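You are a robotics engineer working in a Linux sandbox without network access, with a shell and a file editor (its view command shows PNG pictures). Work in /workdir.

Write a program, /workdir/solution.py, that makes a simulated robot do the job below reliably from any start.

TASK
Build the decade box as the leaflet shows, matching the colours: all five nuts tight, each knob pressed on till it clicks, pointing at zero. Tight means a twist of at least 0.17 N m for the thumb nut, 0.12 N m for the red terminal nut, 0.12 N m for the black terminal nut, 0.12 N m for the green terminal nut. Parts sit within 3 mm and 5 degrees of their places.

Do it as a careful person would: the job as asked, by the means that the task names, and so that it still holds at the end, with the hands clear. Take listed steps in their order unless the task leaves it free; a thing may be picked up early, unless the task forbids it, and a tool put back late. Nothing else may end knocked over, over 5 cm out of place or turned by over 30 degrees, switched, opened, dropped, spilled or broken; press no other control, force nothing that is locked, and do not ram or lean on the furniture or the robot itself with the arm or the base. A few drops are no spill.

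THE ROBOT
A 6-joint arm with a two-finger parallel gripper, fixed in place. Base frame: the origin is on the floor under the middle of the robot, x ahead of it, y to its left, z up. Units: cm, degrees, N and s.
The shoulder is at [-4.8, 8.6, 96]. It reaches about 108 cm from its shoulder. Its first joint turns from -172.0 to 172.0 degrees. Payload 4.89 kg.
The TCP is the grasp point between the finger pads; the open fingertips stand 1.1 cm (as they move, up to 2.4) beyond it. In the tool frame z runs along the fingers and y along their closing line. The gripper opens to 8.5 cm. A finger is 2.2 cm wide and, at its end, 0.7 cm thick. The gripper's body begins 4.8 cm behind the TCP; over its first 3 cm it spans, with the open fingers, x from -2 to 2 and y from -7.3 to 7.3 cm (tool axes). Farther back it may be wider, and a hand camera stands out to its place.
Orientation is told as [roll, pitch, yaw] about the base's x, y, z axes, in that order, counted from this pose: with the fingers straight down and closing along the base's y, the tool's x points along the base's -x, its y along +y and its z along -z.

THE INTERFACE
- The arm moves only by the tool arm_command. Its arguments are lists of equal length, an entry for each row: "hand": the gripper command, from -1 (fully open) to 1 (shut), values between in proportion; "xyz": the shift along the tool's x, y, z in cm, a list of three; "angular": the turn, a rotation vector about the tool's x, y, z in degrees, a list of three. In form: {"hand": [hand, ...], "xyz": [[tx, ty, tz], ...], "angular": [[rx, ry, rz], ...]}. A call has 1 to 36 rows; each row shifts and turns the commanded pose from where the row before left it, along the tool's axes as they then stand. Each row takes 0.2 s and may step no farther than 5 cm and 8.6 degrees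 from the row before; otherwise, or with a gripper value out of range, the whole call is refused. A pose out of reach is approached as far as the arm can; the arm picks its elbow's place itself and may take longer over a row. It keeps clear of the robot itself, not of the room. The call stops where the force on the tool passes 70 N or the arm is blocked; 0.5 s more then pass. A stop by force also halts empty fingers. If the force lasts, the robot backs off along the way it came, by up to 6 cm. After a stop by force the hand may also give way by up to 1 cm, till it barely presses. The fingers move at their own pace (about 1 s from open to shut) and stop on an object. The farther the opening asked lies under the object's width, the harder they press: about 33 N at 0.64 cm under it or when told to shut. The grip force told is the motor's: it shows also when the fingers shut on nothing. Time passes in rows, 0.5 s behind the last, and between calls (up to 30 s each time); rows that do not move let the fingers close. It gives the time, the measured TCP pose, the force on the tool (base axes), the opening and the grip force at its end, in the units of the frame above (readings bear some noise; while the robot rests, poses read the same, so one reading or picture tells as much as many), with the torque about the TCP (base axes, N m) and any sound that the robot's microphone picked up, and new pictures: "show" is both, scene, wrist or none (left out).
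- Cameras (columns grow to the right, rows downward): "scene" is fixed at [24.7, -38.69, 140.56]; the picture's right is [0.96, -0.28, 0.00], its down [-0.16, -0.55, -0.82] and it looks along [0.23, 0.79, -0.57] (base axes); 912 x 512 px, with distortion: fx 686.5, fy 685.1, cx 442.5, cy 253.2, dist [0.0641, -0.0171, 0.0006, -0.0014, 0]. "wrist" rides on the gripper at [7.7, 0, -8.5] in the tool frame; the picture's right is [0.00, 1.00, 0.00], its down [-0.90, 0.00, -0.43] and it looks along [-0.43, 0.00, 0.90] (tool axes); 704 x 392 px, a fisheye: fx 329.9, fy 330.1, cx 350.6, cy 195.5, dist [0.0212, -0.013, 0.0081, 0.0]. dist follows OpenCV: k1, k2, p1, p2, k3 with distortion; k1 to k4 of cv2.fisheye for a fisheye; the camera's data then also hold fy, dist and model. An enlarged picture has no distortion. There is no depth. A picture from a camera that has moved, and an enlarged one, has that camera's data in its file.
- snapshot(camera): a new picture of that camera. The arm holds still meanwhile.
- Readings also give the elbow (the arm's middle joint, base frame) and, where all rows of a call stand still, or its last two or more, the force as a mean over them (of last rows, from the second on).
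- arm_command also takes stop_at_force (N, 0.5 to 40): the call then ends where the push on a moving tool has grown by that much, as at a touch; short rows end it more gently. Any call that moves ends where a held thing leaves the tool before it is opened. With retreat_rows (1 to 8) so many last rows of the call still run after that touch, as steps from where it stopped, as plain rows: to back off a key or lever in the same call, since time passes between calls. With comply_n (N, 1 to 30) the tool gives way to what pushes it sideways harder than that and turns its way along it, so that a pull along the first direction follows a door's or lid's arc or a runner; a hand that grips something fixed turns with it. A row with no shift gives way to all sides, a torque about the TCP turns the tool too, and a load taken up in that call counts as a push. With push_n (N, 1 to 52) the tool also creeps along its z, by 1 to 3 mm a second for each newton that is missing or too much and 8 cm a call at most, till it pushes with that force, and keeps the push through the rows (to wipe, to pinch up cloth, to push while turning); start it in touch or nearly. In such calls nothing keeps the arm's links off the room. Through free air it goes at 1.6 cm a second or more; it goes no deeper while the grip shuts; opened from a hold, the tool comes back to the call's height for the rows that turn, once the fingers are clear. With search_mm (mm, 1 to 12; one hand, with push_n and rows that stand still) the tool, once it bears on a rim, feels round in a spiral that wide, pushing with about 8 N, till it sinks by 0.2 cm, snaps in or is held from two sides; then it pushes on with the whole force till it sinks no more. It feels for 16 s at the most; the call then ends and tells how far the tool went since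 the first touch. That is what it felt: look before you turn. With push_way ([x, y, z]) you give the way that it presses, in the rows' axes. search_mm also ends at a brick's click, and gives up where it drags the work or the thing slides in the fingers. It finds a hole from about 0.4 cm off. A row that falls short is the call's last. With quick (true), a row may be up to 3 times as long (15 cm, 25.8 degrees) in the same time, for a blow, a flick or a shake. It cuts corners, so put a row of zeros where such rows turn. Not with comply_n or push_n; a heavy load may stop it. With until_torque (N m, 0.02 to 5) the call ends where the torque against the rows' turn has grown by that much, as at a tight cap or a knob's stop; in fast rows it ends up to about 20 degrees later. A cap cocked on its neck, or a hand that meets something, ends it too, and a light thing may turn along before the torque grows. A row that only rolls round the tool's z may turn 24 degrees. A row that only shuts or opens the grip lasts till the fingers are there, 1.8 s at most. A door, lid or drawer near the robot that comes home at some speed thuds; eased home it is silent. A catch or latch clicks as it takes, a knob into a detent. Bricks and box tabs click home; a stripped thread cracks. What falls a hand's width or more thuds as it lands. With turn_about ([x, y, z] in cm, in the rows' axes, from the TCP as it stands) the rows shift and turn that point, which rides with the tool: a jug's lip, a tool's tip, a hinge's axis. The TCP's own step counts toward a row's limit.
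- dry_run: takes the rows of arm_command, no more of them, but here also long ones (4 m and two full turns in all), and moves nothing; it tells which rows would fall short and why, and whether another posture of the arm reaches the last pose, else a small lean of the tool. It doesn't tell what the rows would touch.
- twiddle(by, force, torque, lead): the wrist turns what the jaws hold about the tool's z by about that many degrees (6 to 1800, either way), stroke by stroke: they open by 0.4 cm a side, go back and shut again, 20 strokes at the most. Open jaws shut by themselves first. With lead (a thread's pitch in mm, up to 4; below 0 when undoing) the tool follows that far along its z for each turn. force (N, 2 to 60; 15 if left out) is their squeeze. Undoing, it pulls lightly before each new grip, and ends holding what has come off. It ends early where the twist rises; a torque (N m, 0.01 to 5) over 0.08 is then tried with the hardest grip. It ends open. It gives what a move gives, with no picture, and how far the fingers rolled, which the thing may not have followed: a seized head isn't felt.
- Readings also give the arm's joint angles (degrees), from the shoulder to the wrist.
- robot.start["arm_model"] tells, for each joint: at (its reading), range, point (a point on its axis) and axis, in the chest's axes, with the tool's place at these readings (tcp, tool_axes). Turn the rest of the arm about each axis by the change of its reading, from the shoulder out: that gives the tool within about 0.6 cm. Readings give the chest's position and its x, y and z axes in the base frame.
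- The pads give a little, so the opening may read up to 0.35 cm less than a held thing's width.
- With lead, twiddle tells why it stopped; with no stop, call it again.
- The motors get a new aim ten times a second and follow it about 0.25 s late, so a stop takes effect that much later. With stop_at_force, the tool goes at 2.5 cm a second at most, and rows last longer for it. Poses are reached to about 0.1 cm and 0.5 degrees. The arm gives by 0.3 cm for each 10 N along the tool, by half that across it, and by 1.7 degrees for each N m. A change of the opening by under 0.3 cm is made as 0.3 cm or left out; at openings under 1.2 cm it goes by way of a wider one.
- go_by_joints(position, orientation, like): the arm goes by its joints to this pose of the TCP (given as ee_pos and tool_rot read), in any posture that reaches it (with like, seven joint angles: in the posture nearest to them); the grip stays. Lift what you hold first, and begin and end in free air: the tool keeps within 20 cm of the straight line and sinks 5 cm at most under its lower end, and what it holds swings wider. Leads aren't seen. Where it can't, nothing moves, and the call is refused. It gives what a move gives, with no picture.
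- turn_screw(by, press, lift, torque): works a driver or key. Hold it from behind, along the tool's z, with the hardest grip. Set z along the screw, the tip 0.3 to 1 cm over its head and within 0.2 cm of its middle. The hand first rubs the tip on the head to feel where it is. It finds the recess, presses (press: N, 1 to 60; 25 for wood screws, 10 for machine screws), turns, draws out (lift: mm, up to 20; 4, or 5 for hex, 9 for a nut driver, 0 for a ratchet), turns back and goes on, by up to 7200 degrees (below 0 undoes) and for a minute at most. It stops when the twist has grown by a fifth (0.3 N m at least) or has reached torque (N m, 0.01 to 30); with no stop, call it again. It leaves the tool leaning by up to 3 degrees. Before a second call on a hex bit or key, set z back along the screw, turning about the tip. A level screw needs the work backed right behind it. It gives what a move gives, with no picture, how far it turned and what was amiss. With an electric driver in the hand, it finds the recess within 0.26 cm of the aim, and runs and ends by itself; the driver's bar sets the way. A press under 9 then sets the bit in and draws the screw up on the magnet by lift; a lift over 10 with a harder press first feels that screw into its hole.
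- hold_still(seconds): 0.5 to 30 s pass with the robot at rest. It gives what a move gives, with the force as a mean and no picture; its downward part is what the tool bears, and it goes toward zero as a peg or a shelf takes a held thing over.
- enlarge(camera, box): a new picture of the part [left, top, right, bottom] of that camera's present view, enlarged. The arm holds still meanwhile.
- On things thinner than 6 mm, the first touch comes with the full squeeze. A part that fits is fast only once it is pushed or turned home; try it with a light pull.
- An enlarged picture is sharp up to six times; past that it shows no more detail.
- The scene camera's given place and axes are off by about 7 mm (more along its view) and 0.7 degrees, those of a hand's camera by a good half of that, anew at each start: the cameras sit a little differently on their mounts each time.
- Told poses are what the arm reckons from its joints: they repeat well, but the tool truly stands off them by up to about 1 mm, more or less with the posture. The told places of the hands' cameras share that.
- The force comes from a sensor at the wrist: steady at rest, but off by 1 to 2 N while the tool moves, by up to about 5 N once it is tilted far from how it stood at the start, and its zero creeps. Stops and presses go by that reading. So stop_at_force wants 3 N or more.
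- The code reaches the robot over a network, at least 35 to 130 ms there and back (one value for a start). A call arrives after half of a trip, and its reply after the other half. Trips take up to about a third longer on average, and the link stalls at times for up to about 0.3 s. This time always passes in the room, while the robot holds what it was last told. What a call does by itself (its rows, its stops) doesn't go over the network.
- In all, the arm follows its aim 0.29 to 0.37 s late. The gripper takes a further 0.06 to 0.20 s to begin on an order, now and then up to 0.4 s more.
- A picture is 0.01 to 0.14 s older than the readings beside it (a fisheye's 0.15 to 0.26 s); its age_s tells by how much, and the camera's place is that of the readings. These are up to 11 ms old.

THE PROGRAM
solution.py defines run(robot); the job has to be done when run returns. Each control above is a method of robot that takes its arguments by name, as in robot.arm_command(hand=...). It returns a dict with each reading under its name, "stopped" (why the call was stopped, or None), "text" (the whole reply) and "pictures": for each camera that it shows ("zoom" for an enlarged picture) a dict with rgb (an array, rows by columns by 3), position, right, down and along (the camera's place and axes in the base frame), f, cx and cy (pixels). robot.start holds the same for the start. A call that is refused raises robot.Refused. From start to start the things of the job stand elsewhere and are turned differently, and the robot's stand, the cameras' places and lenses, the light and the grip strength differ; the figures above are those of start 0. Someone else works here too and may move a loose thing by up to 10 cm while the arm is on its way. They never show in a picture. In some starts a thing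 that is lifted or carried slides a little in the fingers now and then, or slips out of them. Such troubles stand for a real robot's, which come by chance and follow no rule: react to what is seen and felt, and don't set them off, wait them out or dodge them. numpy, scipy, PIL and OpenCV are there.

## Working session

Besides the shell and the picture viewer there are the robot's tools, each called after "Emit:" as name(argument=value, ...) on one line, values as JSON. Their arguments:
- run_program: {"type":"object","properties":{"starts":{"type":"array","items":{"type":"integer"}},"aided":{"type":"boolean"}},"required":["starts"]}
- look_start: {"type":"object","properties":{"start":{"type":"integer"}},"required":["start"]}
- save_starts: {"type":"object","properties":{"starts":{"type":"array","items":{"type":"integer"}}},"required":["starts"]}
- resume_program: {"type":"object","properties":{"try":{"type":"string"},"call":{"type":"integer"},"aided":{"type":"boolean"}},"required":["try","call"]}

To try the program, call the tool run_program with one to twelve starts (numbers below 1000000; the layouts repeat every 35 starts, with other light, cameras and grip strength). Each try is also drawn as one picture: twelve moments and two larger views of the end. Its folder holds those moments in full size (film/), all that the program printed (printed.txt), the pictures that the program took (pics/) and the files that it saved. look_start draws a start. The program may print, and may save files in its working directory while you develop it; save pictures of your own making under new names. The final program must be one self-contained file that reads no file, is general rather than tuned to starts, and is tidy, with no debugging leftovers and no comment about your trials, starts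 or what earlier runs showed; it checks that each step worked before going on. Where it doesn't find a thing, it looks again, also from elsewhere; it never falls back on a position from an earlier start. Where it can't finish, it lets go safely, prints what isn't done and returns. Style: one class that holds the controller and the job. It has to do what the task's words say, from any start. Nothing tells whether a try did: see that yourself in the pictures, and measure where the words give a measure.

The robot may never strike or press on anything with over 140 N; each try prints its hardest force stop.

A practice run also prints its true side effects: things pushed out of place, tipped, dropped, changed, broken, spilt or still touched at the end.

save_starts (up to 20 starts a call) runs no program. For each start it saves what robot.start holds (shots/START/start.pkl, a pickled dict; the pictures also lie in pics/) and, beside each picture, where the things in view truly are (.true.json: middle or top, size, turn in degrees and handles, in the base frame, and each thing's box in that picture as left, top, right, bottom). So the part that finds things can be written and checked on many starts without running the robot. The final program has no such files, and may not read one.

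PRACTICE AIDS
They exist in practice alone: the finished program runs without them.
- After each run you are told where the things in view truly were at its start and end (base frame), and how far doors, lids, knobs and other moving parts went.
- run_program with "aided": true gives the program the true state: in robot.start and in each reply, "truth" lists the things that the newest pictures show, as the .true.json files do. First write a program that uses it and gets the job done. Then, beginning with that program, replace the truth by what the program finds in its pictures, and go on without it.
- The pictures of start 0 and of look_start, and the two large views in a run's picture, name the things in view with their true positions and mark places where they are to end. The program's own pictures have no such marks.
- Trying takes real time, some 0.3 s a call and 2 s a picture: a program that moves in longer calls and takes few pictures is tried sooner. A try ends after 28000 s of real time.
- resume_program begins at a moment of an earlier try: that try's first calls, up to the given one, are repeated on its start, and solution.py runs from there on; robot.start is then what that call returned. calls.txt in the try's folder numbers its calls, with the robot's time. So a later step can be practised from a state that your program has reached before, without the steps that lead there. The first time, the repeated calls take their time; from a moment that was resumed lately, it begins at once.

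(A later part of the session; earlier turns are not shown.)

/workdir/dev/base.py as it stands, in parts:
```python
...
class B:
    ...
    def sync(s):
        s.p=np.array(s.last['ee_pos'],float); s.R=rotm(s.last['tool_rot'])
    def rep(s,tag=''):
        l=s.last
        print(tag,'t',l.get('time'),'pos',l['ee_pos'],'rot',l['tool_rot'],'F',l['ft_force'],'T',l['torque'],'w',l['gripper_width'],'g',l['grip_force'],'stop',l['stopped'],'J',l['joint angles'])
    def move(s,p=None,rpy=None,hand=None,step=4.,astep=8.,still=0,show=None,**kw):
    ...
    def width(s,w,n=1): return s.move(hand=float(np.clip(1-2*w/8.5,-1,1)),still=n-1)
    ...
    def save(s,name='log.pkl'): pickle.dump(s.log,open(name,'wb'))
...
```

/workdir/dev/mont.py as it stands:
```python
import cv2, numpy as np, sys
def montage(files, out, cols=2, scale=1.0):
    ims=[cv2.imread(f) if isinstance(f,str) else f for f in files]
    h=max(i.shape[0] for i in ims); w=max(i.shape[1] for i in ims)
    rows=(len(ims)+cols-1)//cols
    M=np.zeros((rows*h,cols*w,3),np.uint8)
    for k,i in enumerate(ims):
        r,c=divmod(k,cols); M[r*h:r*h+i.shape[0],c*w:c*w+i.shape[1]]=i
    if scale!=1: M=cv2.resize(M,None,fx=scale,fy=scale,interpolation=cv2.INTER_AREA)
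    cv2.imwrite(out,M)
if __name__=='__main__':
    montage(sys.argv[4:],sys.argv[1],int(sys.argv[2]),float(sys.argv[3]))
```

View /workdir/view/m1.png

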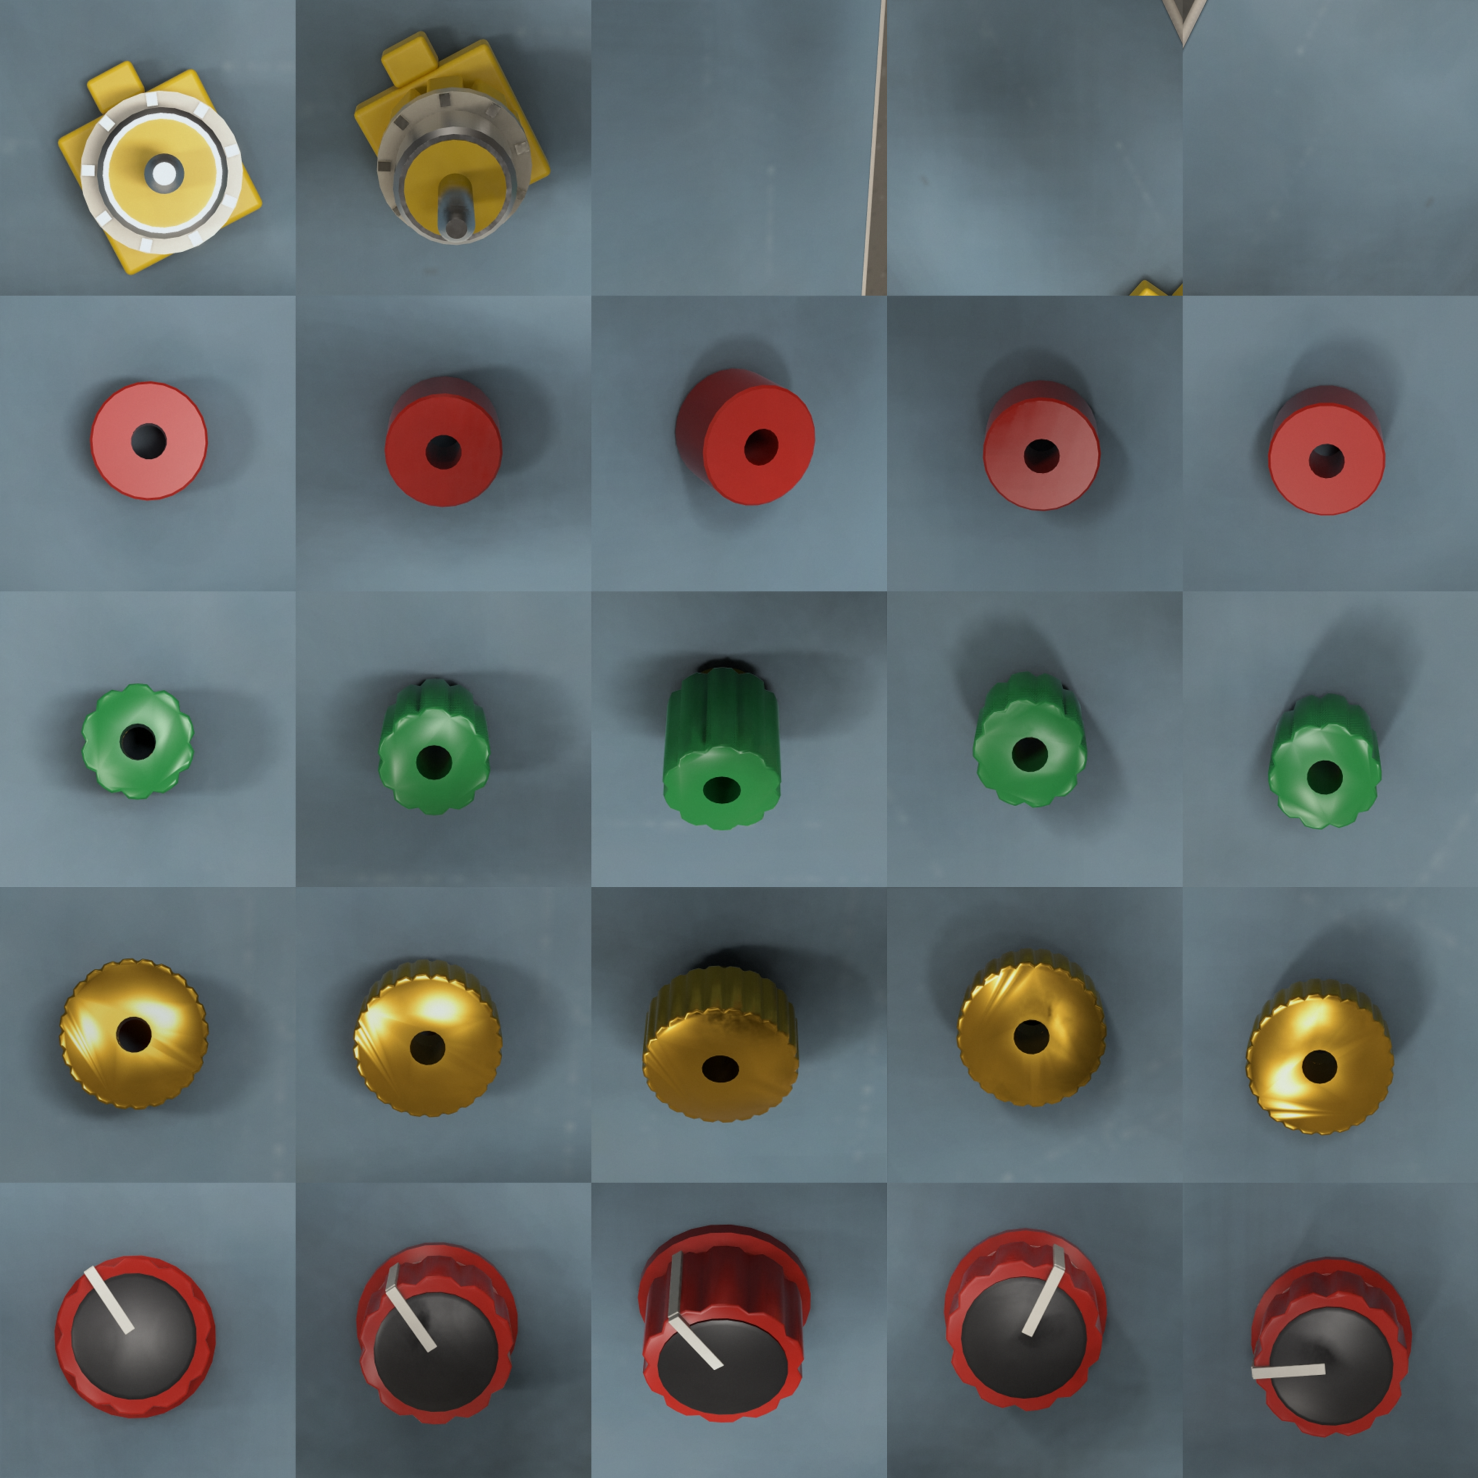

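View /workdir/view/m2.png

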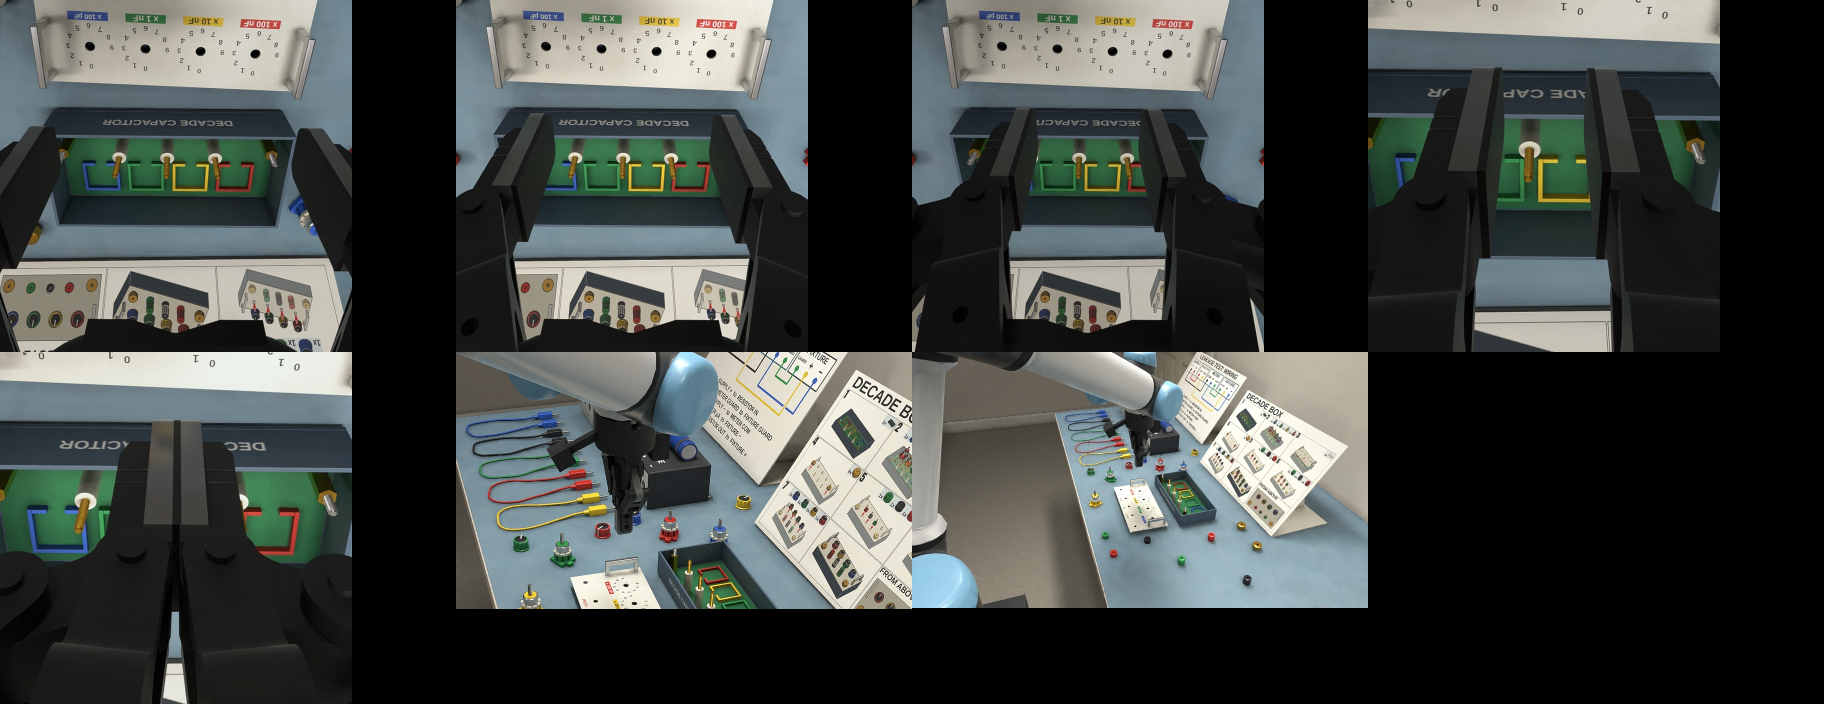

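```bash
cd /workdir; cat > dev/cal1.py <<'EOF'
import pickle,sys,cv2,numpy as np
from scipy.optimize import least_squares
from scipy.ndimage import map_coordinates
from scipy.spatial.transform import Rotation as Rot
np.set_printoptions(precision=3,suppress=True,linewidth=160)
L=pickle.load(open('runs/004_start0/log.pkl','rb'))
def cam(p,he=np.zeros(6)):
    C=np.array([p['right'],p['down'],p['along']]).T
    U,_,V=np.linalg.svd(C);C=U@V
    return p['position']+C@he[:3], C@Rot.from_rotvec(he[3:],degrees=True).as_matrix()
def proj(p,X,he=np.zeros(6)):
    o,C=cam(p,he);Y=(X-o)@C
    return Y[...,:2]/Y[...,2:]*p['f']+[p['cx'],p['cy']]
def back(p,uv,z,he=np.zeros(6)):
    o,C=cam(p,he);uv=np.atleast_2d(uv);d=np.c_[(uv-[p['cx'],p['cy']])/p['f'],np.ones(len(uv))]@C.T
    return o+d*((z-o[2])/d[:,2:])
def holes(p):
    g=p['rgb'].mean(2).astype(np.float32)
    bg=cv2.medianBlur(g.astype(np.uint8),51).astype(np.float32)
    m=((g<0.6*bg)&(bg>140)).astype(np.uint8)
    m=cv2.morphologyEx(m,cv2.MORPH_OPEN,np.ones((5,5)))
    cs,_=cv2.findContours(m,cv2.RETR_EXTERNAL,cv2.CHAIN_APPROX_NONE);out=[]
    for c in cs:
        if len(c)<20: continue
        (x,y),(a,b),t=cv2.fitEllipse(c)
        if a/b<0.6 or abs(cv2.contourArea(c)/(np.pi*a*b/4)-1)>0.06 or b>35: continue
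        th=np.linspace(0,2*np.pi,60,endpoint=False);rs=np.arange(2,b/2+4,0.1)
        P=map_coordinates(g,[y+np.outer(np.sin(th),rs),x+np.outer(np.cos(th),rs)],order=1)
        pts=[]
        for k in range(60):
            hi=P[k,-5:].mean(); i=np.where(P[k]<hi*0.62)[0]
            if len(i): pts.append([x+np.cos(th[k])*rs[i[-1]],y+np.sin(th[k])*rs[i[-1]]])
        e=cv2.fitEllipse(np.array(pts,np.float32)); out.append([*e[0],max(e[1])])
    return np.array(out)
if __name__=='__main__':
    obs=[]
    H0=None
    for i in range(13):
        p=L[i][1];h=holes(p);X=back(p,h[:,:2],75.6)
        k=(abs(X[:,0]-50.2)<6)&(abs(X[:,1]-40.1)<10);h=h[k];X=X[k]
        if H0 is None: H0=X
        for u,x in zip(h,X):
            d=np.linalg.norm(H0-x,axis=1)
            if d.min()<1.5: obs.append((i,d.argmin(),u))
    n=len(H0);print(n,len(obs))
    def res(q,ids=None):
        H=np.c_[q[7:].reshape(n,2),np.full(n,q[6])]
        return np.concatenate([(proj(L[i][1],H[j],q[:6])-u[:2])*25/L[i][1]['f'] for i,j,u in obs])
    r=least_squares(res,np.r_[np.zeros(6),75.6,H0[:,:2].ravel()])
    q=r.x;print(q[:7]);H=q[7:].reshape(n,2);print(H)
    R=r.fun.reshape(-1,2)
    for i in range(13):
        k=[o[0]==i for o in obs];print(i,sum(k),L[i][2]['tool_rot'],R[k].mean(0),R[k].std(0))
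    c=H.mean(0);a=np.radians(-92);M=np.array([[np.cos(a),-np.sin(a)],[np.sin(a),np.cos(a)]])
    print((H-[50.2,40.1])@M)
    for j in range(n):
        print(j,np.mean([u[2]/L[i][1]['f']*((np.r_[H[j],q[6]]-cam(L[i][1],q[:6])[0])@cam(L[i][1],q[:6])[1][:,2]) for i,jj,u in obs if jj==j and i in (1,8,9)]))
    np.save('dev/he0.npy',q[:6])
EOF
python3 dev/cal1.py
```

```text
9 112
[-0.009  0.087  0.581  0.276  0.089 -0.511 75.606]
[[52.672 46.895]
 [52.523 42.298]
 [52.372 37.701]
 [52.221 33.103]
 [47.188 44.372]
 [46.949 49.282]
 [47.05  40.175]
 [46.913 35.978]
 [46.351 31.093]]
0 9 [0.0, 0.0, 0.0] [ 0.    -0.007] [0.002 0.001]
1 9 [0.0, -0.1, 0.0] [-0.006 -0.021] [0.002 0.003]
2 9 [0.1, -0.1, -59.7] [-0.005 -0.005] [0.004 0.001]
3 9 [0.0, -0.1, -120.0] [0.011 0.015] [0.001 0.002]
4 9 [0.2, -0.2, 60.1] [0.005 0.007] [0.002 0.002]
5 8 [-0.1, -0.1, 120.0] [0. 0.] [0.002 0.004]
6 9 [0.0, -0.1, 180.0] [-0.006  0.004] [0.001 0.001]
7 9 [-0.1, -0.2, 90.4] [-0.019 -0.009] [0.003 0.003]
8 9 [0.0, -0.2, 0.1] [0.008 0.004] [0.002 0.002]
9 9 [0.3, 18.0, 0.2] [ 0.011 -0.002] [0.003 0.002]
10 9 [0.1, -25.1, 0.1] [ 0.013 -0.   ] [0.004 0.005]
11 9 [25.0, -0.2, 0.0] [-0.007  0.024] [0.002 0.003]
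12 5 [-24.7, -0.3, 0.2] [-0.011 -0.02 ] [0.001 0.004]
[[-6.877  2.233]
 [-2.278  2.245]
 [ 2.322  2.254]
 [ 6.922  2.264]
 [-4.164 -3.159]
 [-9.063 -3.57 ]
 [ 0.035 -3.151]
 [ 4.234 -3.141]
 [ 9.136 -3.532]]
0 0.8527015949288247
1 0.8301274505446715
2 0.8314459123693361
3 0.8527728563232273
4 0.7215586634172985
5 0.7486645943331091
6 0.7049670596396508
7 0.7224742813988293
8 0.7528478707145462
```

```bash
cd /workdir; cat > dev/rect.py <<'EOF'
import sys; sys.path.insert(0,'dev')
from cal1 import *
from mont import montage
he=np.load('dev/he0.npy')
def rect(p,c,yaw,z,ext,res=0.02,grid=1.0):
    xs=np.arange(ext[0],ext[1],res);ys=np.arange(ext[3],ext[2],-res)
    X,Y=np.meshgrid(xs,ys);a=np.radians(yaw)
    P=np.stack([c[0]+X*np.cos(a)-Y*np.sin(a),c[1]+X*np.sin(a)+Y*np.cos(a),X*0+z],-1)
    uv=proj(p,P,he).astype(np.float32)
    return cv2.remap(p['rgb'][...,::-1].copy(),uv[...,0],uv[...,1],cv2.INTER_LINEAR)
if __name__=='__main__':
    montage([L[i][1]['rgb'][...,::-1] for i in (15,16,23,24)],'view/m1.png',2,1)
EOF
python3 dev/rect.py
```

```text
(no output)
```

View /workdir/view/m1.png

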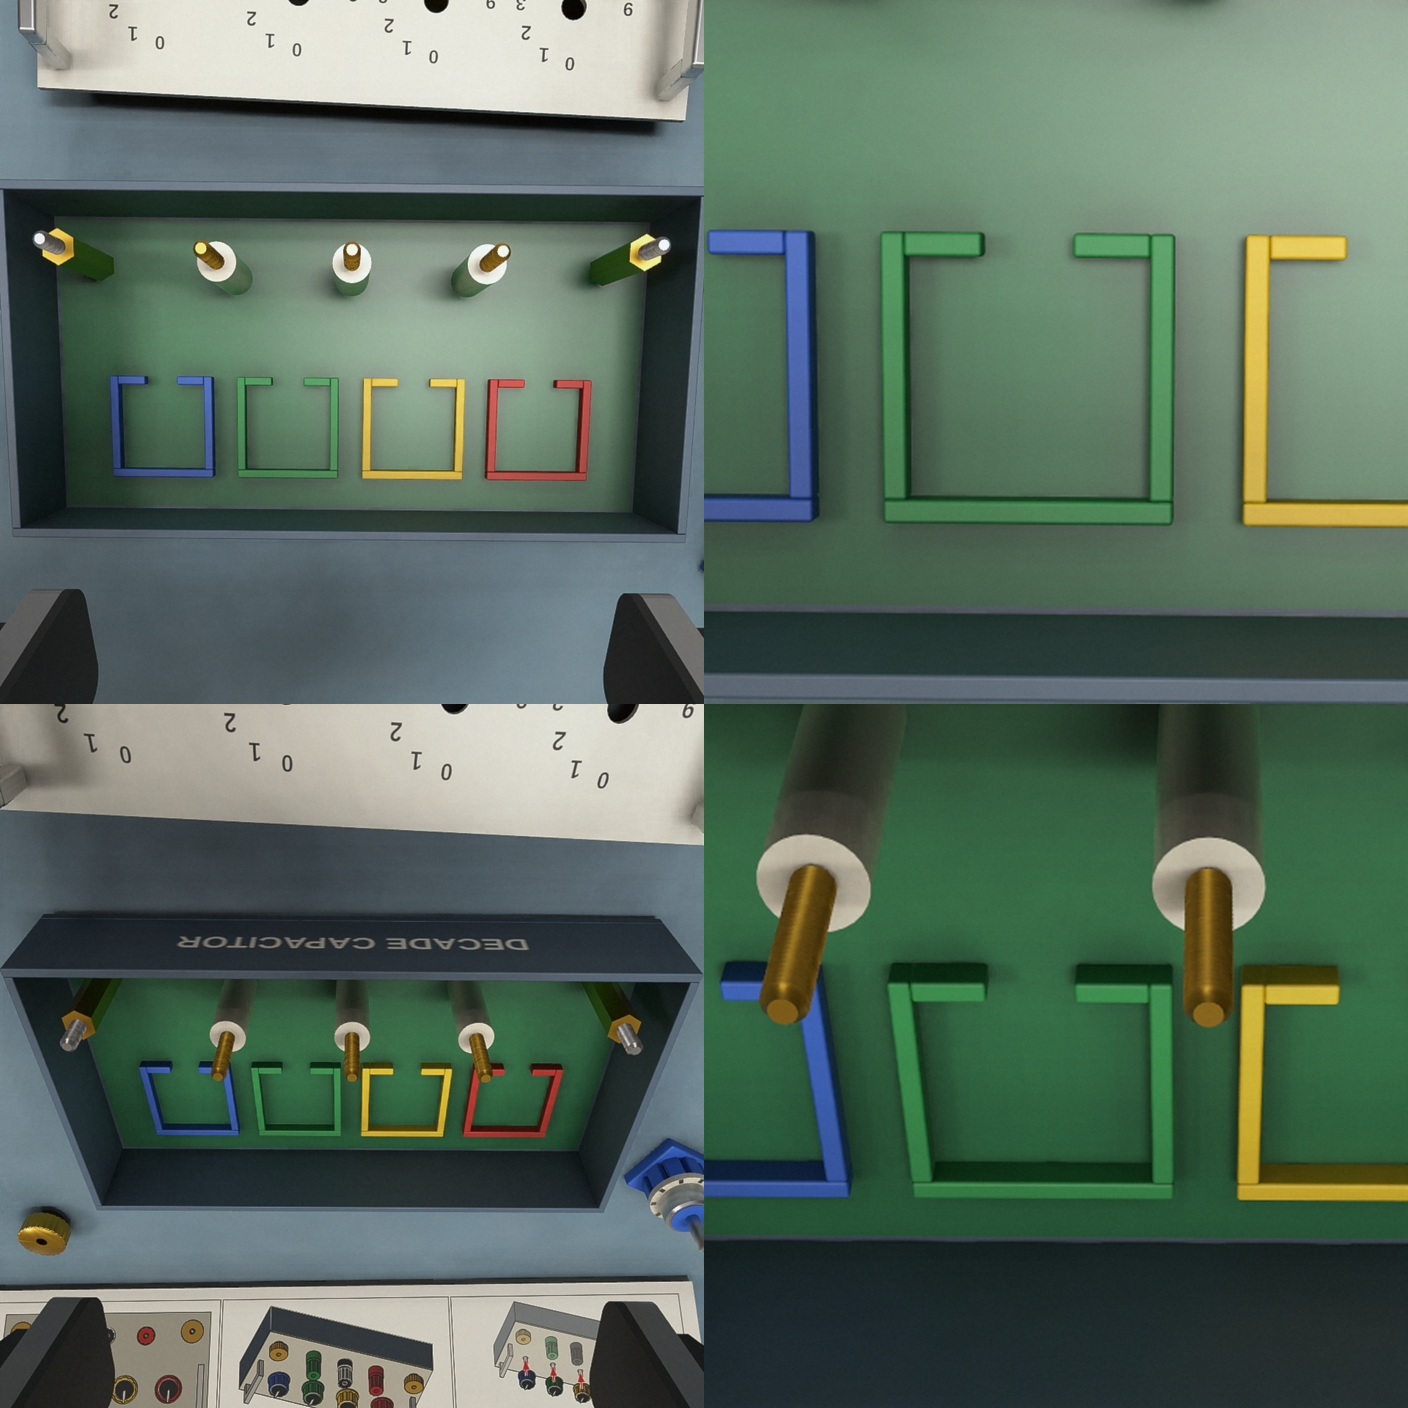

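```bash
cd /workdir; cat > dev/tri.py <<'EOF'
import sys; sys.path.insert(0,'dev')
from cal1 import *
he=np.load('dev/he0.npy')
def tri(*obs):
    r=least_squares(lambda X:np.concatenate([proj(L[i][1],X,he)-uv for i,uv in obs]),[60,40,76.])
    return r.x,np.abs(r.fun).max()
def loc(X,c=(64.7,39.6),yaw=-90):
    a=np.radians(yaw);d=X[:2]-c
    return np.array([d@[np.cos(a),np.sin(a)],d@[-np.sin(a),np.cos(a)],X[2]-74])
if __name__=='__main__':
    for n,o in dict(sTL=[(16,(178,232)),(24,(184,280))],sTR=[(16,(470,234)),(24,(468,281))],sBL=[(16,(181,522)),(24,(211,492))],sBR=[(16,(468,524)),(24,(468,494))],
       p1=[(15,(201,248)),(23,(218,371)),(24,(81,306))],p2=[(15,(352,248)),(23,(351,372)),(24,(504,310))],p3=[(15,(503,251)),(23,(486,374))],
       d1=[(15,(216,262)),(23,(227,331)),(24,(110,179))],d2=[(15,(351,263)),(23,(351,332)),(24,(505,182))],d3=[(15,(486,264)),(23,(476,333))],
       s1=[(15,(39,239)),(23,(68,340))],s2=[(15,(663,245)),(23,(634,344))],h1=[(15,(57,246)),(23,(78,321))],h2=[(15,(646,252)),(23,(624,325))],
       r1=[(15,(13,536)),(23,(102,503))],r2=[(15,(685,541)),(23,(603,507))],f1=[(15,(67,507)),(23,(123,445))]).items():
        X,e=tri(*o);print(n,loc(X),round(e,1))
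    for uv in [(206,256),(446,499),(280,244),(370,245)]: print(loc(back(L[16][1],np.array(uv),74.9,he)[0]))
    print(np.linalg.norm(back(L[24][1],np.array([[449,182],[561,182]]),78.4,he)*[[1],[-1]],axis=1), np.diff(back(L[24][1],np.array([[449,182],[561,182]]),78.4,he),axis=0), np.diff(back(L[24][1],np.array([[480,295],[528,295]]),80.4,he),axis=0),np.diff(back(L[24][1],np.array([[489,310],[519,310]]),80.7,he),axis=0))
    from mont import montage
    montage([L[i][1]['rgb'][...,::-1] for i in (29,30,10,11)],'view/m1.png',2,1)
EOF
python3 dev/tri.py
```

```text
sTL [4.104 0.407 1.258] 0.6
sTR [0.451 0.377 1.249] 1.2
sBL [4.091 4.073 1.207] 1.0
sBR [0.442 4.042 1.225] 0.4
p1 [ 4.166 -3.139  6.684] 1.4
p2 [ 0.007 -3.192  6.741] 1.3
p3 [-4.178 -3.186  6.681] 0.8
d1 [ 4.194 -3.123  4.402] 1.2
d2 [ 0.005 -3.155  4.416] 1.6
d3 [-4.16  -3.195  4.374] 1.0
s1 [ 9.119 -3.512  5.588] 1.4
s2 [-9.058 -3.621  5.578] 0.1
h1 [ 9.099 -3.519  4.459] 0.2
h2 [-9.053 -3.618  4.445] 0.4
r1 [10.873  5.663  4.301] 3.6
r2 [-10.986   5.493   4.35 ] 0.3
f1 [10.59   5.348  0.858] 0.1
[3.816 0.705 0.9  ]
[0.739 3.769 0.9  ]
[2.878 0.54  0.9  ]
[1.738 0.536 0.9  ]
[107.046 107.476] [[-0.017  1.19   0.   ]] [[-0.007  0.478  0.   ]] [[-0.004  0.295  0.   ]]
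```

View /workdir/view/m1.png

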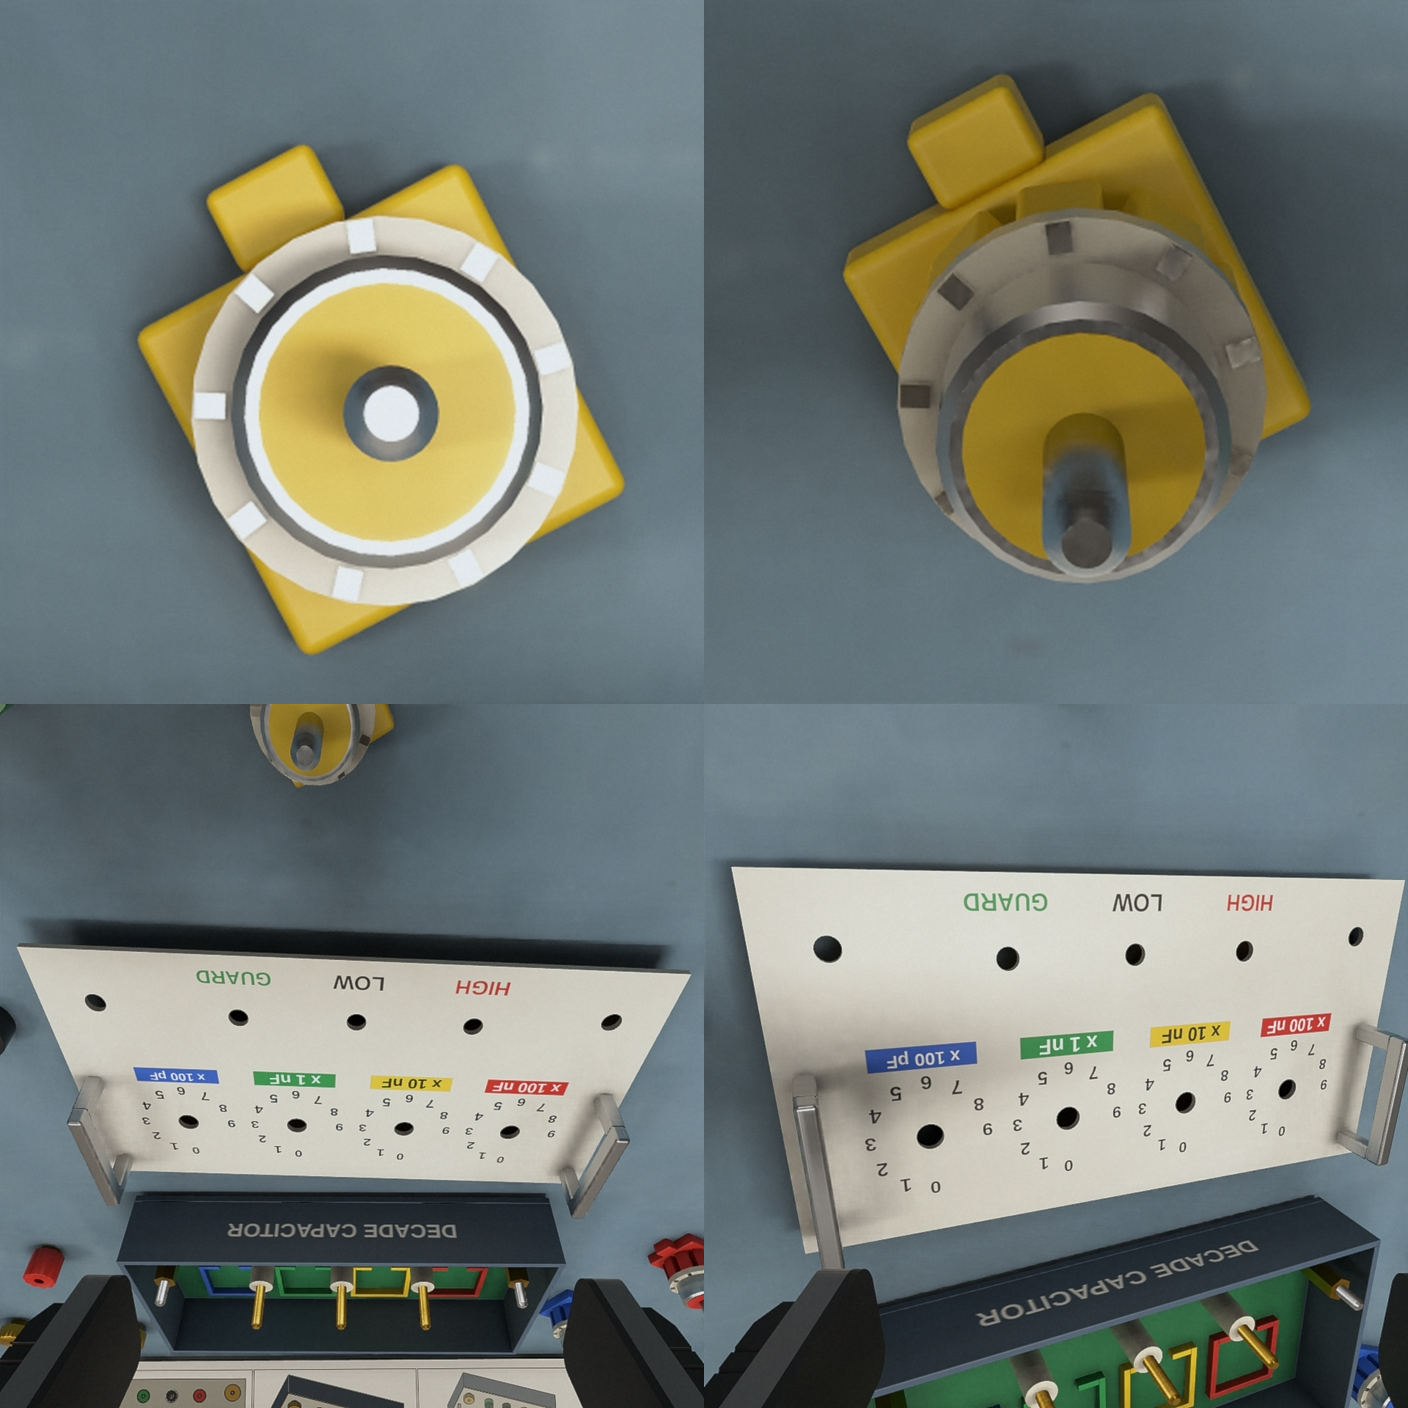

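```bash
cd /workdir; cat > dev/vis0.py <<'EOF'
import numpy as np, cv2
from types import SimpleNamespace as NS
from scipy.optimize import least_squares
from scipy.spatial.transform import Rotation
def rotation(v): return Rotation.from_rotvec(v,degrees=True).as_matrix()
def make_view(pic,mount=np.zeros(6)):
    u,_,vt=np.linalg.svd(np.array([pic['right'],pic['down'],pic['along']]).T); A=u@vt
    return NS(rgb=pic['rgb'],origin=np.array(pic['position'])+A@mount[:3],axes=A@rotation(mount[3:]),f=pic['f'],c=np.array([pic['cx'],pic['cy']]),cache={})
def project(v,X):
    Y=(np.asarray(X,float)-v.origin)@v.axes
    return Y[...,:2]/Y[...,2:]*v.f+v.c
def on_plane(v,uv,z):
    uv=np.asarray(uv,float);d=np.concatenate([(uv-v.c)/v.f,np.ones(uv.shape[:-1]+(1,))],-1)@v.axes.T
    return v.origin+d*((z-v.origin[2])/d[...,2:])
def feature(v,name):
    if name not in v.cache:
        if 'log' not in v.cache: v.cache['log']=np.log(cv2.GaussianBlur(v.rgb.astype(np.float32),(0,0),1.0)+12)
        r,g,b=cv2.split(v.cache['log'])
        v.cache[name]={'red':lambda:r-(g+b)/2,'yellow':lambda:(r+g)/2-b,'green':lambda:g-(r+b)/2,'blue':lambda:b-(r+g)/2,
          'light':lambda:(r+g+b)/3,'dark':lambda:-(r+g+b)/3,'white':lambda:np.minimum(np.minimum(r,g),b),'warm':lambda:r-b}[name]()
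    return v.cache[name]
def ring(c,r,z,n=48,a0=0,a1=360):
    a=np.radians(a0+(np.arange(n)+.5)/n*(a1-a0));N=np.c_[np.cos(a),np.sin(a),0*a]
    return np.array([c[0],c[1],z])+r*N,np.c_[-N[:,1],N[:,0],0*a],N
def line(a,b,out,n=12):
    a=np.array(a,float);b=np.array(b,float);t=(np.arange(n)+.5)/n
    return a+t[:,None]*(b-a),np.tile((b-a)/np.linalg.norm(b-a),(n,1)),np.tile(np.array(out,float),(n,1))
def search(v,name,P,T,N,reach):
    uv=project(v,P);t=project(v,P+0.01*T)-uv;n=np.c_[t[:,1],-t[:,0]];n/=np.linalg.norm(n,axis=1,keepdims=True)
    n*=np.sign(((project(v,P+0.01*N)-uv)*n).sum(1))[:,None]
    R=reach*v.f/np.linalg.norm(P.mean(0)-v.origin)+1.5
    s=np.arange(-R-1,R+1.01,0.5);G=(uv[:,None]+s[None,:,None]*n[:,None]).astype(np.float32)
    pr=cv2.remap(feature(v,name),G[...,0],G[...,1],cv2.INTER_LINEAR,borderMode=cv2.BORDER_REPLICATE)
    g=pr[:,:-4]-pr[:,4:];s=s[2:-2];k=np.clip((g*np.exp(-0.5*(s/R)**2)).argmax(1),1,len(s)-2);i=np.arange(len(P))
    a,b,c=g[i,k-1],g[i,k],g[i,k+1];off=np.clip(0.5*(a-c)/np.minimum(a-2*b+c,-1e-6),-1,1)
    return uv+(s[k]+0.5*off)[:,None]*n,n,b
def fit(views,model,q,reaches,minc=0.03):
    q=np.array(q,float)
    for reach in reaches:
        M=[]
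        for v in views:
            for name,P,T,N in model(q,v,None):
                uv,n,b=search(v,name,P,T,N,reach);M.append((uv,n,(b>minc)*np.linalg.norm(P.mean(0)-v.origin)/v.f))
        q0=q.copy()
        def res(x):
            out=[];it=iter(M)
            for v in views:
                for name,P,T,N in model(x,v,q0):
                    uv,n,w=next(it);out.append(((project(v,P)-uv)*n).sum(1)*w)
            return np.concatenate(out)
        r=least_squares(res,q,loss='cauchy',f_scale=max(reach/5,0.008));q=r.x
    return q,r.fun
def draw(v,model,q):
    im=v.rgb[...,::-1].copy()
    for name,P,T,N in model(q,v,None):
        for u in project(v,P): cv2.circle(im,tuple(int(round(x*16)) for x in u),20,(255,0,255),-1,cv2.LINE_AA,4)
    return im
EOF
cat > dev/meas.py <<'EOF'
import sys,pickle; sys.path.insert(0,'dev')
from vis0 import *
from mont import montage
np.set_printoptions(precision=3,suppress=True,linewidth=160)
L=pickle.load(open('runs/004_start0/log.pkl','rb'));he=np.load('dev/he0.npy')
V=[make_view(l[1],he) for l in L]
def far(v,c): d=np.array(c[:2])-v.origin[:2]; return np.degrees(np.arctan2(d[1],d[0]))
ims=[]
for nm,ids,c,H,R,col in [('collar',range(34,39),(38.1,23.6),1.2,.95,'red'),('tnut',range(39,44),(54,16),2.1,.87,'green'),('thumb',range(44,49),(75.6,15.3),1.6,1.2,'yellow')]:
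    def m(q,v,q0):
        a=far(v,c)
        return [('dark',*ring(q[:2],q[3],q[2])),(col,*ring(q[:2],q[4],q[5],48,a-80,a+80))]
    q,r=fit([V[i] for i in ids],m,[*c,74+H,.28,R,74+H],[.2,.15,.08,.05,.04]);print(nm,q,np.median(abs(r)))
    ims.append(draw(V[ids[2]],m,q))
c=(53.9,64.1)
def m(q,v,q0):
    a=far(v,c)
    return [('red',*[x*s for x,s in zip(ring(q[:2],q[3],q[2]),(1,1,-1))]),('red',*ring(q[:2],q[4],q[5],48,a-80,a+80)),('red',*ring(q[:2],1.25,q[6],48,a+110,a+250))]
q,r=fit(V[50:54],m,[*c,75.7,.85,1.05,75.7,74.1],[.2,.15,.08,.05,.04]);print('knob',q,np.median(abs(r)));ims.append(draw(V[51],m,q))
def place(q,E):
    a=np.radians(q[2]);R=np.array([[np.cos(a),-np.sin(a),0],[np.sin(a),np.cos(a),0],[0,0,1]]);P,T,N=E
    return P@R.T+[q[0],q[1],74],T@R.T,N@R.T
def m(q,v,q0):
    out=[('white',*place(q,ring((x,q[3]),q[4],q[5],32))) for x in(-4.2,0,4.2)]
    for x,col in((-6.9,'red'),(-2.3,'yellow'),(6.9,'blue')):
        for h,sg in((q[6],1),(q[7],-1)):
            for s in(-1,1):
                e=place(q,line((x+s*h,1,q[8]),(x+s*h,3.4,q[8]),(s*sg,0,0)))
                if (place(q0 if q0 is not None else q,line((x+s*h,1,q[8]),(x+s*h,3.4,q[8]),(s*sg,0,0)))[2][0]@(v.origin-place(q0 if q0 is not None else q,line((x,1,0),(x,3,0),(0,0,0)))[0][0]))<-1.5: out.append((col,*e))
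                e=place(q,line((x+.7,2.2+s*h,q[8]),(x+1.4,2.2+s*h,q[8]),(0,s*sg,0)))
                if (place(q0 if q0 is not None else q,line((x,1,0),(x,3,0),(0,s*sg,0)))[2][0]@(v.origin-place(q0 if q0 is not None else q,line((x,2.2,0),(x,2.3,0),(0,0,0)))[0][0]))<-1.5: out.append((col,*e))
    return out
q,r=fit([V[i] for i in range(13,29,2)],m,[64.73,39.6,-89.7,-3.2,.6,4.4,1.85,1.55,1.22],[.12,.08,.05,.04]);print('case',q,np.median(abs(r)));ims.append(draw(V[13],m,q))
def m(q,v,q0):
    out=[('yellow',*ring(q[:2],q[3],q[4])),('white',*ring(q[:2],q[5],q[6]))]
    return out
q,r=fit(V[29:31],m,[37.85,39.05,0,.85,77.6,1.35,76.5],[.3,.2,.1,.05,.04]);print('deck',q,np.median(abs(r)));ims.append(draw(V[30],m,q))
from tri import tri,loc
for n,o in dict(tip=[(29,(391,413)),(30,(1086-704,545))],disc=[(29,(388,412)),(30,(1084-704,450))],c1=[(29,(136,337)),(30,(841-704,270))],c2=[(29,(461,162)),(30,(1160-704,100))],c3=[(29,(627,489)),(30,(1313-704,418))],t1=[(29,(204,197)),(30,(905-704,140))],t2=[(29,(307,142)),(30,(1010-704,82))],
   l1=[(29,(210,406)),(30,(915-704,395))],l2=[(29,(361,237)),(30,(1058-704,238))]).items():
    X,e=tri(*o);print(n,loc(X,q[:2],-62),round(e,1))
for uv,z in(([[232,412],[542,412]],77.5),([[344,413],[438,413]],79.1),([[364,413],[419,413]],79.3),([[192,412],[578,412]],76.5)): print(np.linalg.norm(np.diff(on_plane(V[29],uv,z),axis=0)))
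for n,o in dict(h1a=[(10,(68,416)),(11,(796-704,398))],h1b=[(10,(83,415)),(11,(815-704,396))],h2a=[(10,(612,424)),(11,(1394-704,334))],h2e=[(10,(570,513)),(11,(1378-704,457))],
   pc=[(10,(18,243)),(11,(732-704,163))],pc2=[(10,(691,270)),(11,(1404-704,177))]).items():
    X,e=tri(*o);print(n,loc(X,(50.25,40.08),-91.88),round(e,1))
montage(ims,'view/m1.png',3,0.7)
EOF
python3 dev/meas.py
```

```text
collar [38.106 23.631 75.232  0.282  0.92  75.247] 0.007356360447349261
tnut [54.076 15.95  76.123  0.277  0.878 76.102] 0.010074029858065148
thumb [75.634 15.27  75.67   0.277  1.176 75.648] 0.005976592127003317
knob [53.93  64.115 75.799  0.987  1.241 75.726 73.608] 0.005239451101170297
case [ 64.717  39.606 -89.648  -3.179   0.615   4.417   1.87    1.526   1.225] 0.013374174403875713
deck [  38.075   39.079 5710.93     0.89    77.463    1.462   76.052] 0.0048721746973744776
tip [ 0.007 -0.004  5.39 ] 1.9
disc [-0.002 -0.004  3.472] 1.8
c1 [ 1.498 -1.449  0.617] 1.6
c2 [-1.474 -1.481  0.594] 0.7
c3 [-1.466  1.448  0.851] 1.2
t1 [ 0.489 -2.168  0.742] 1.2
t2 [-0.456 -2.177  0.638] 0.7
l1 [ 1.141 -0.641  2.278] 1.5
l2 [-0.423 -1.228  2.286] 2.0
2.1601039752478477
0.5953339861278912
0.3439675492331677
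2.842882728234451
h1a [10.383 -0.29   4.113] 0.6
h1b [ 9.942 -0.218  3.942] 1.2
h2a [-9.89  -0.229  3.624] 1.1
h2e [-9.678  4.566  4.342] 0.1
pc [10.974 -5.599  1.639] 0.5
pc2 [-11.012  -5.581   1.578] 0.0
```

View /workdir/view/m1.png

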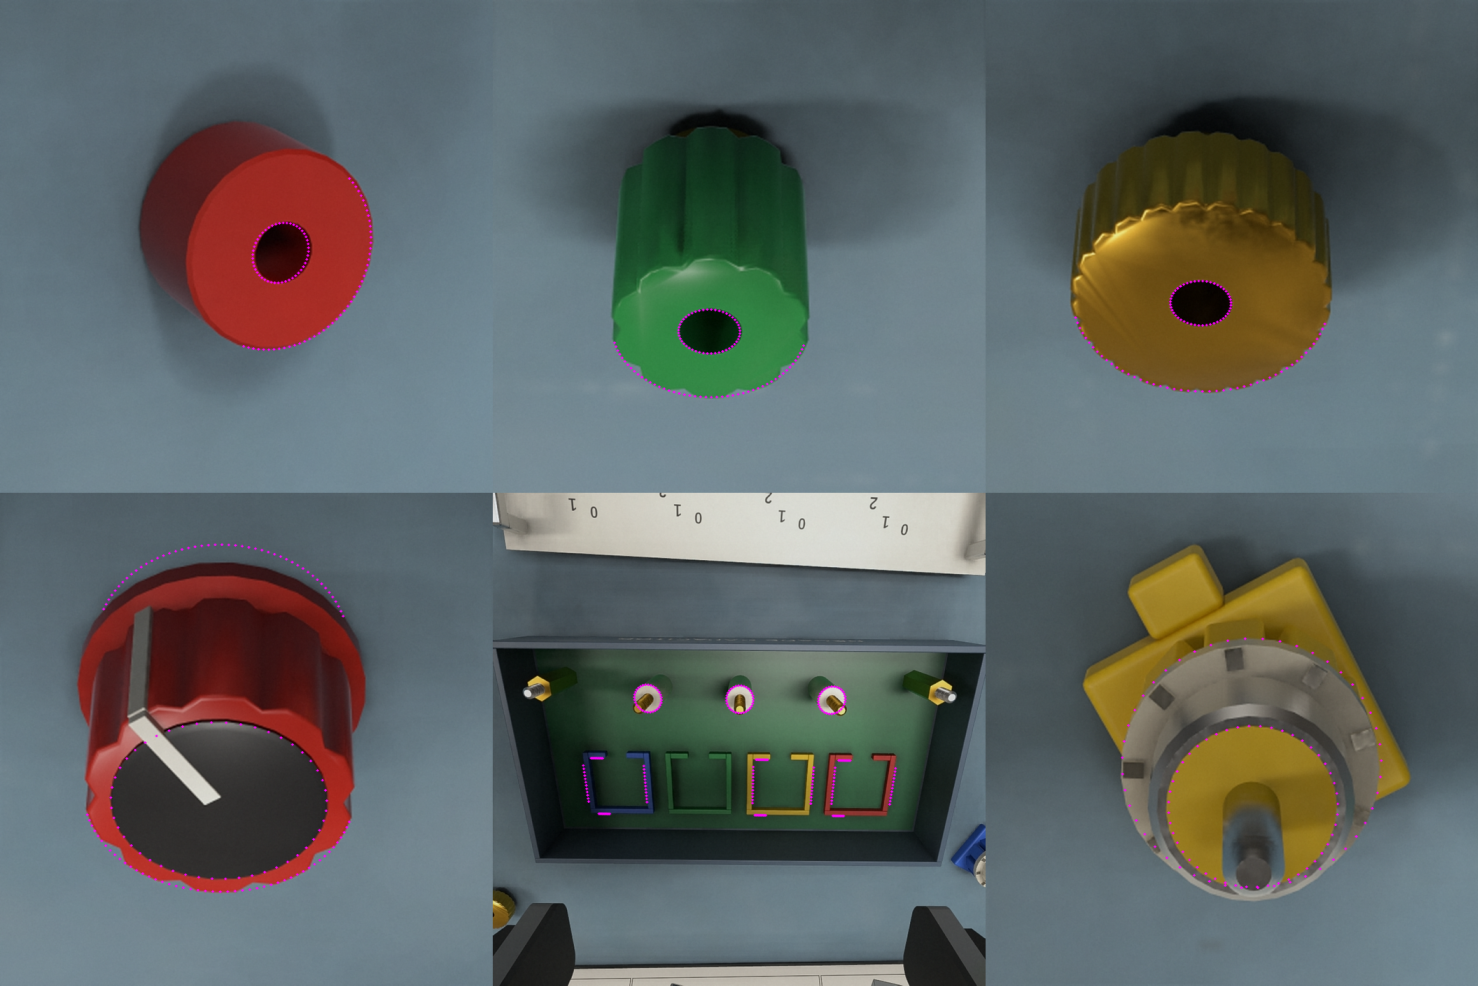

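```bash
cd /workdir; cat > dev/e3.py <<'EOF'
def run(robot):
    b=B(robot)
    def raw(xyz,ang=(0,0,0),n=2,tag='',**k):
        b.last=robot.arm_command(hand=[b.hand]*(n+1),xyz=[list(xyz)]+[[0,0,0]]*n,angular=[list(ang)]+[[0,0,0]]*n,**k); b.rep(f'{tag}{xyz}{ang}')
    b.move([45,15,85],[0,0,0],still=3); b.rep('target 45 15 85')
    for i in range(3): raw((0,0,0))
    for d in (.02,.02,.02,.05,-.02,-.02,-.05,-.1,.1): raw((d,0,0))
    for d in (.02,.02,.05,-.02,-.02,-.05): raw((0,d,0))
    for d in (.2,.2,.5,-.2,-.2,-.5): raw((0,0,0),(0,0,d))
    raw((1,0,0),n=0);raw((0,0,0),n=0);raw((-1,0,0),n=0);raw((0,0,0),n=0)
    for w in (0,2.0,3.2,4.5):
        b.sync(); b.width(w); b.rep('w')
        b.move([45,15,77.5]); 
        b.move([45,15,75],step=0.1,stop_at_force=3); b.rep('touch'); print(b.last['text'].split('\n')[0:2])
        raw((0,0,0))
        b.sync(); b.move([45,15,78])
    b.width(2.0)
    b.move([45,15,75],step=0.5,stop_at_force=3); b.rep('touch fast')
    b.sync(); b.move([45,15,76.6]); b.rep()
    b.move(still=10,push_n=10); b.rep('push'); print(b.last['text'])
    raw((0,0,0));raw((0,0,-0.1));raw((0,0,-0.1));raw((0,0,-0.1));raw((0,0,-0.1))
    b.sync(); b.move([45,15,90],still=2); b.rep()
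EOF
cat dev/base.py dev/e3.py > solution.py
```

```text
(no output)
```

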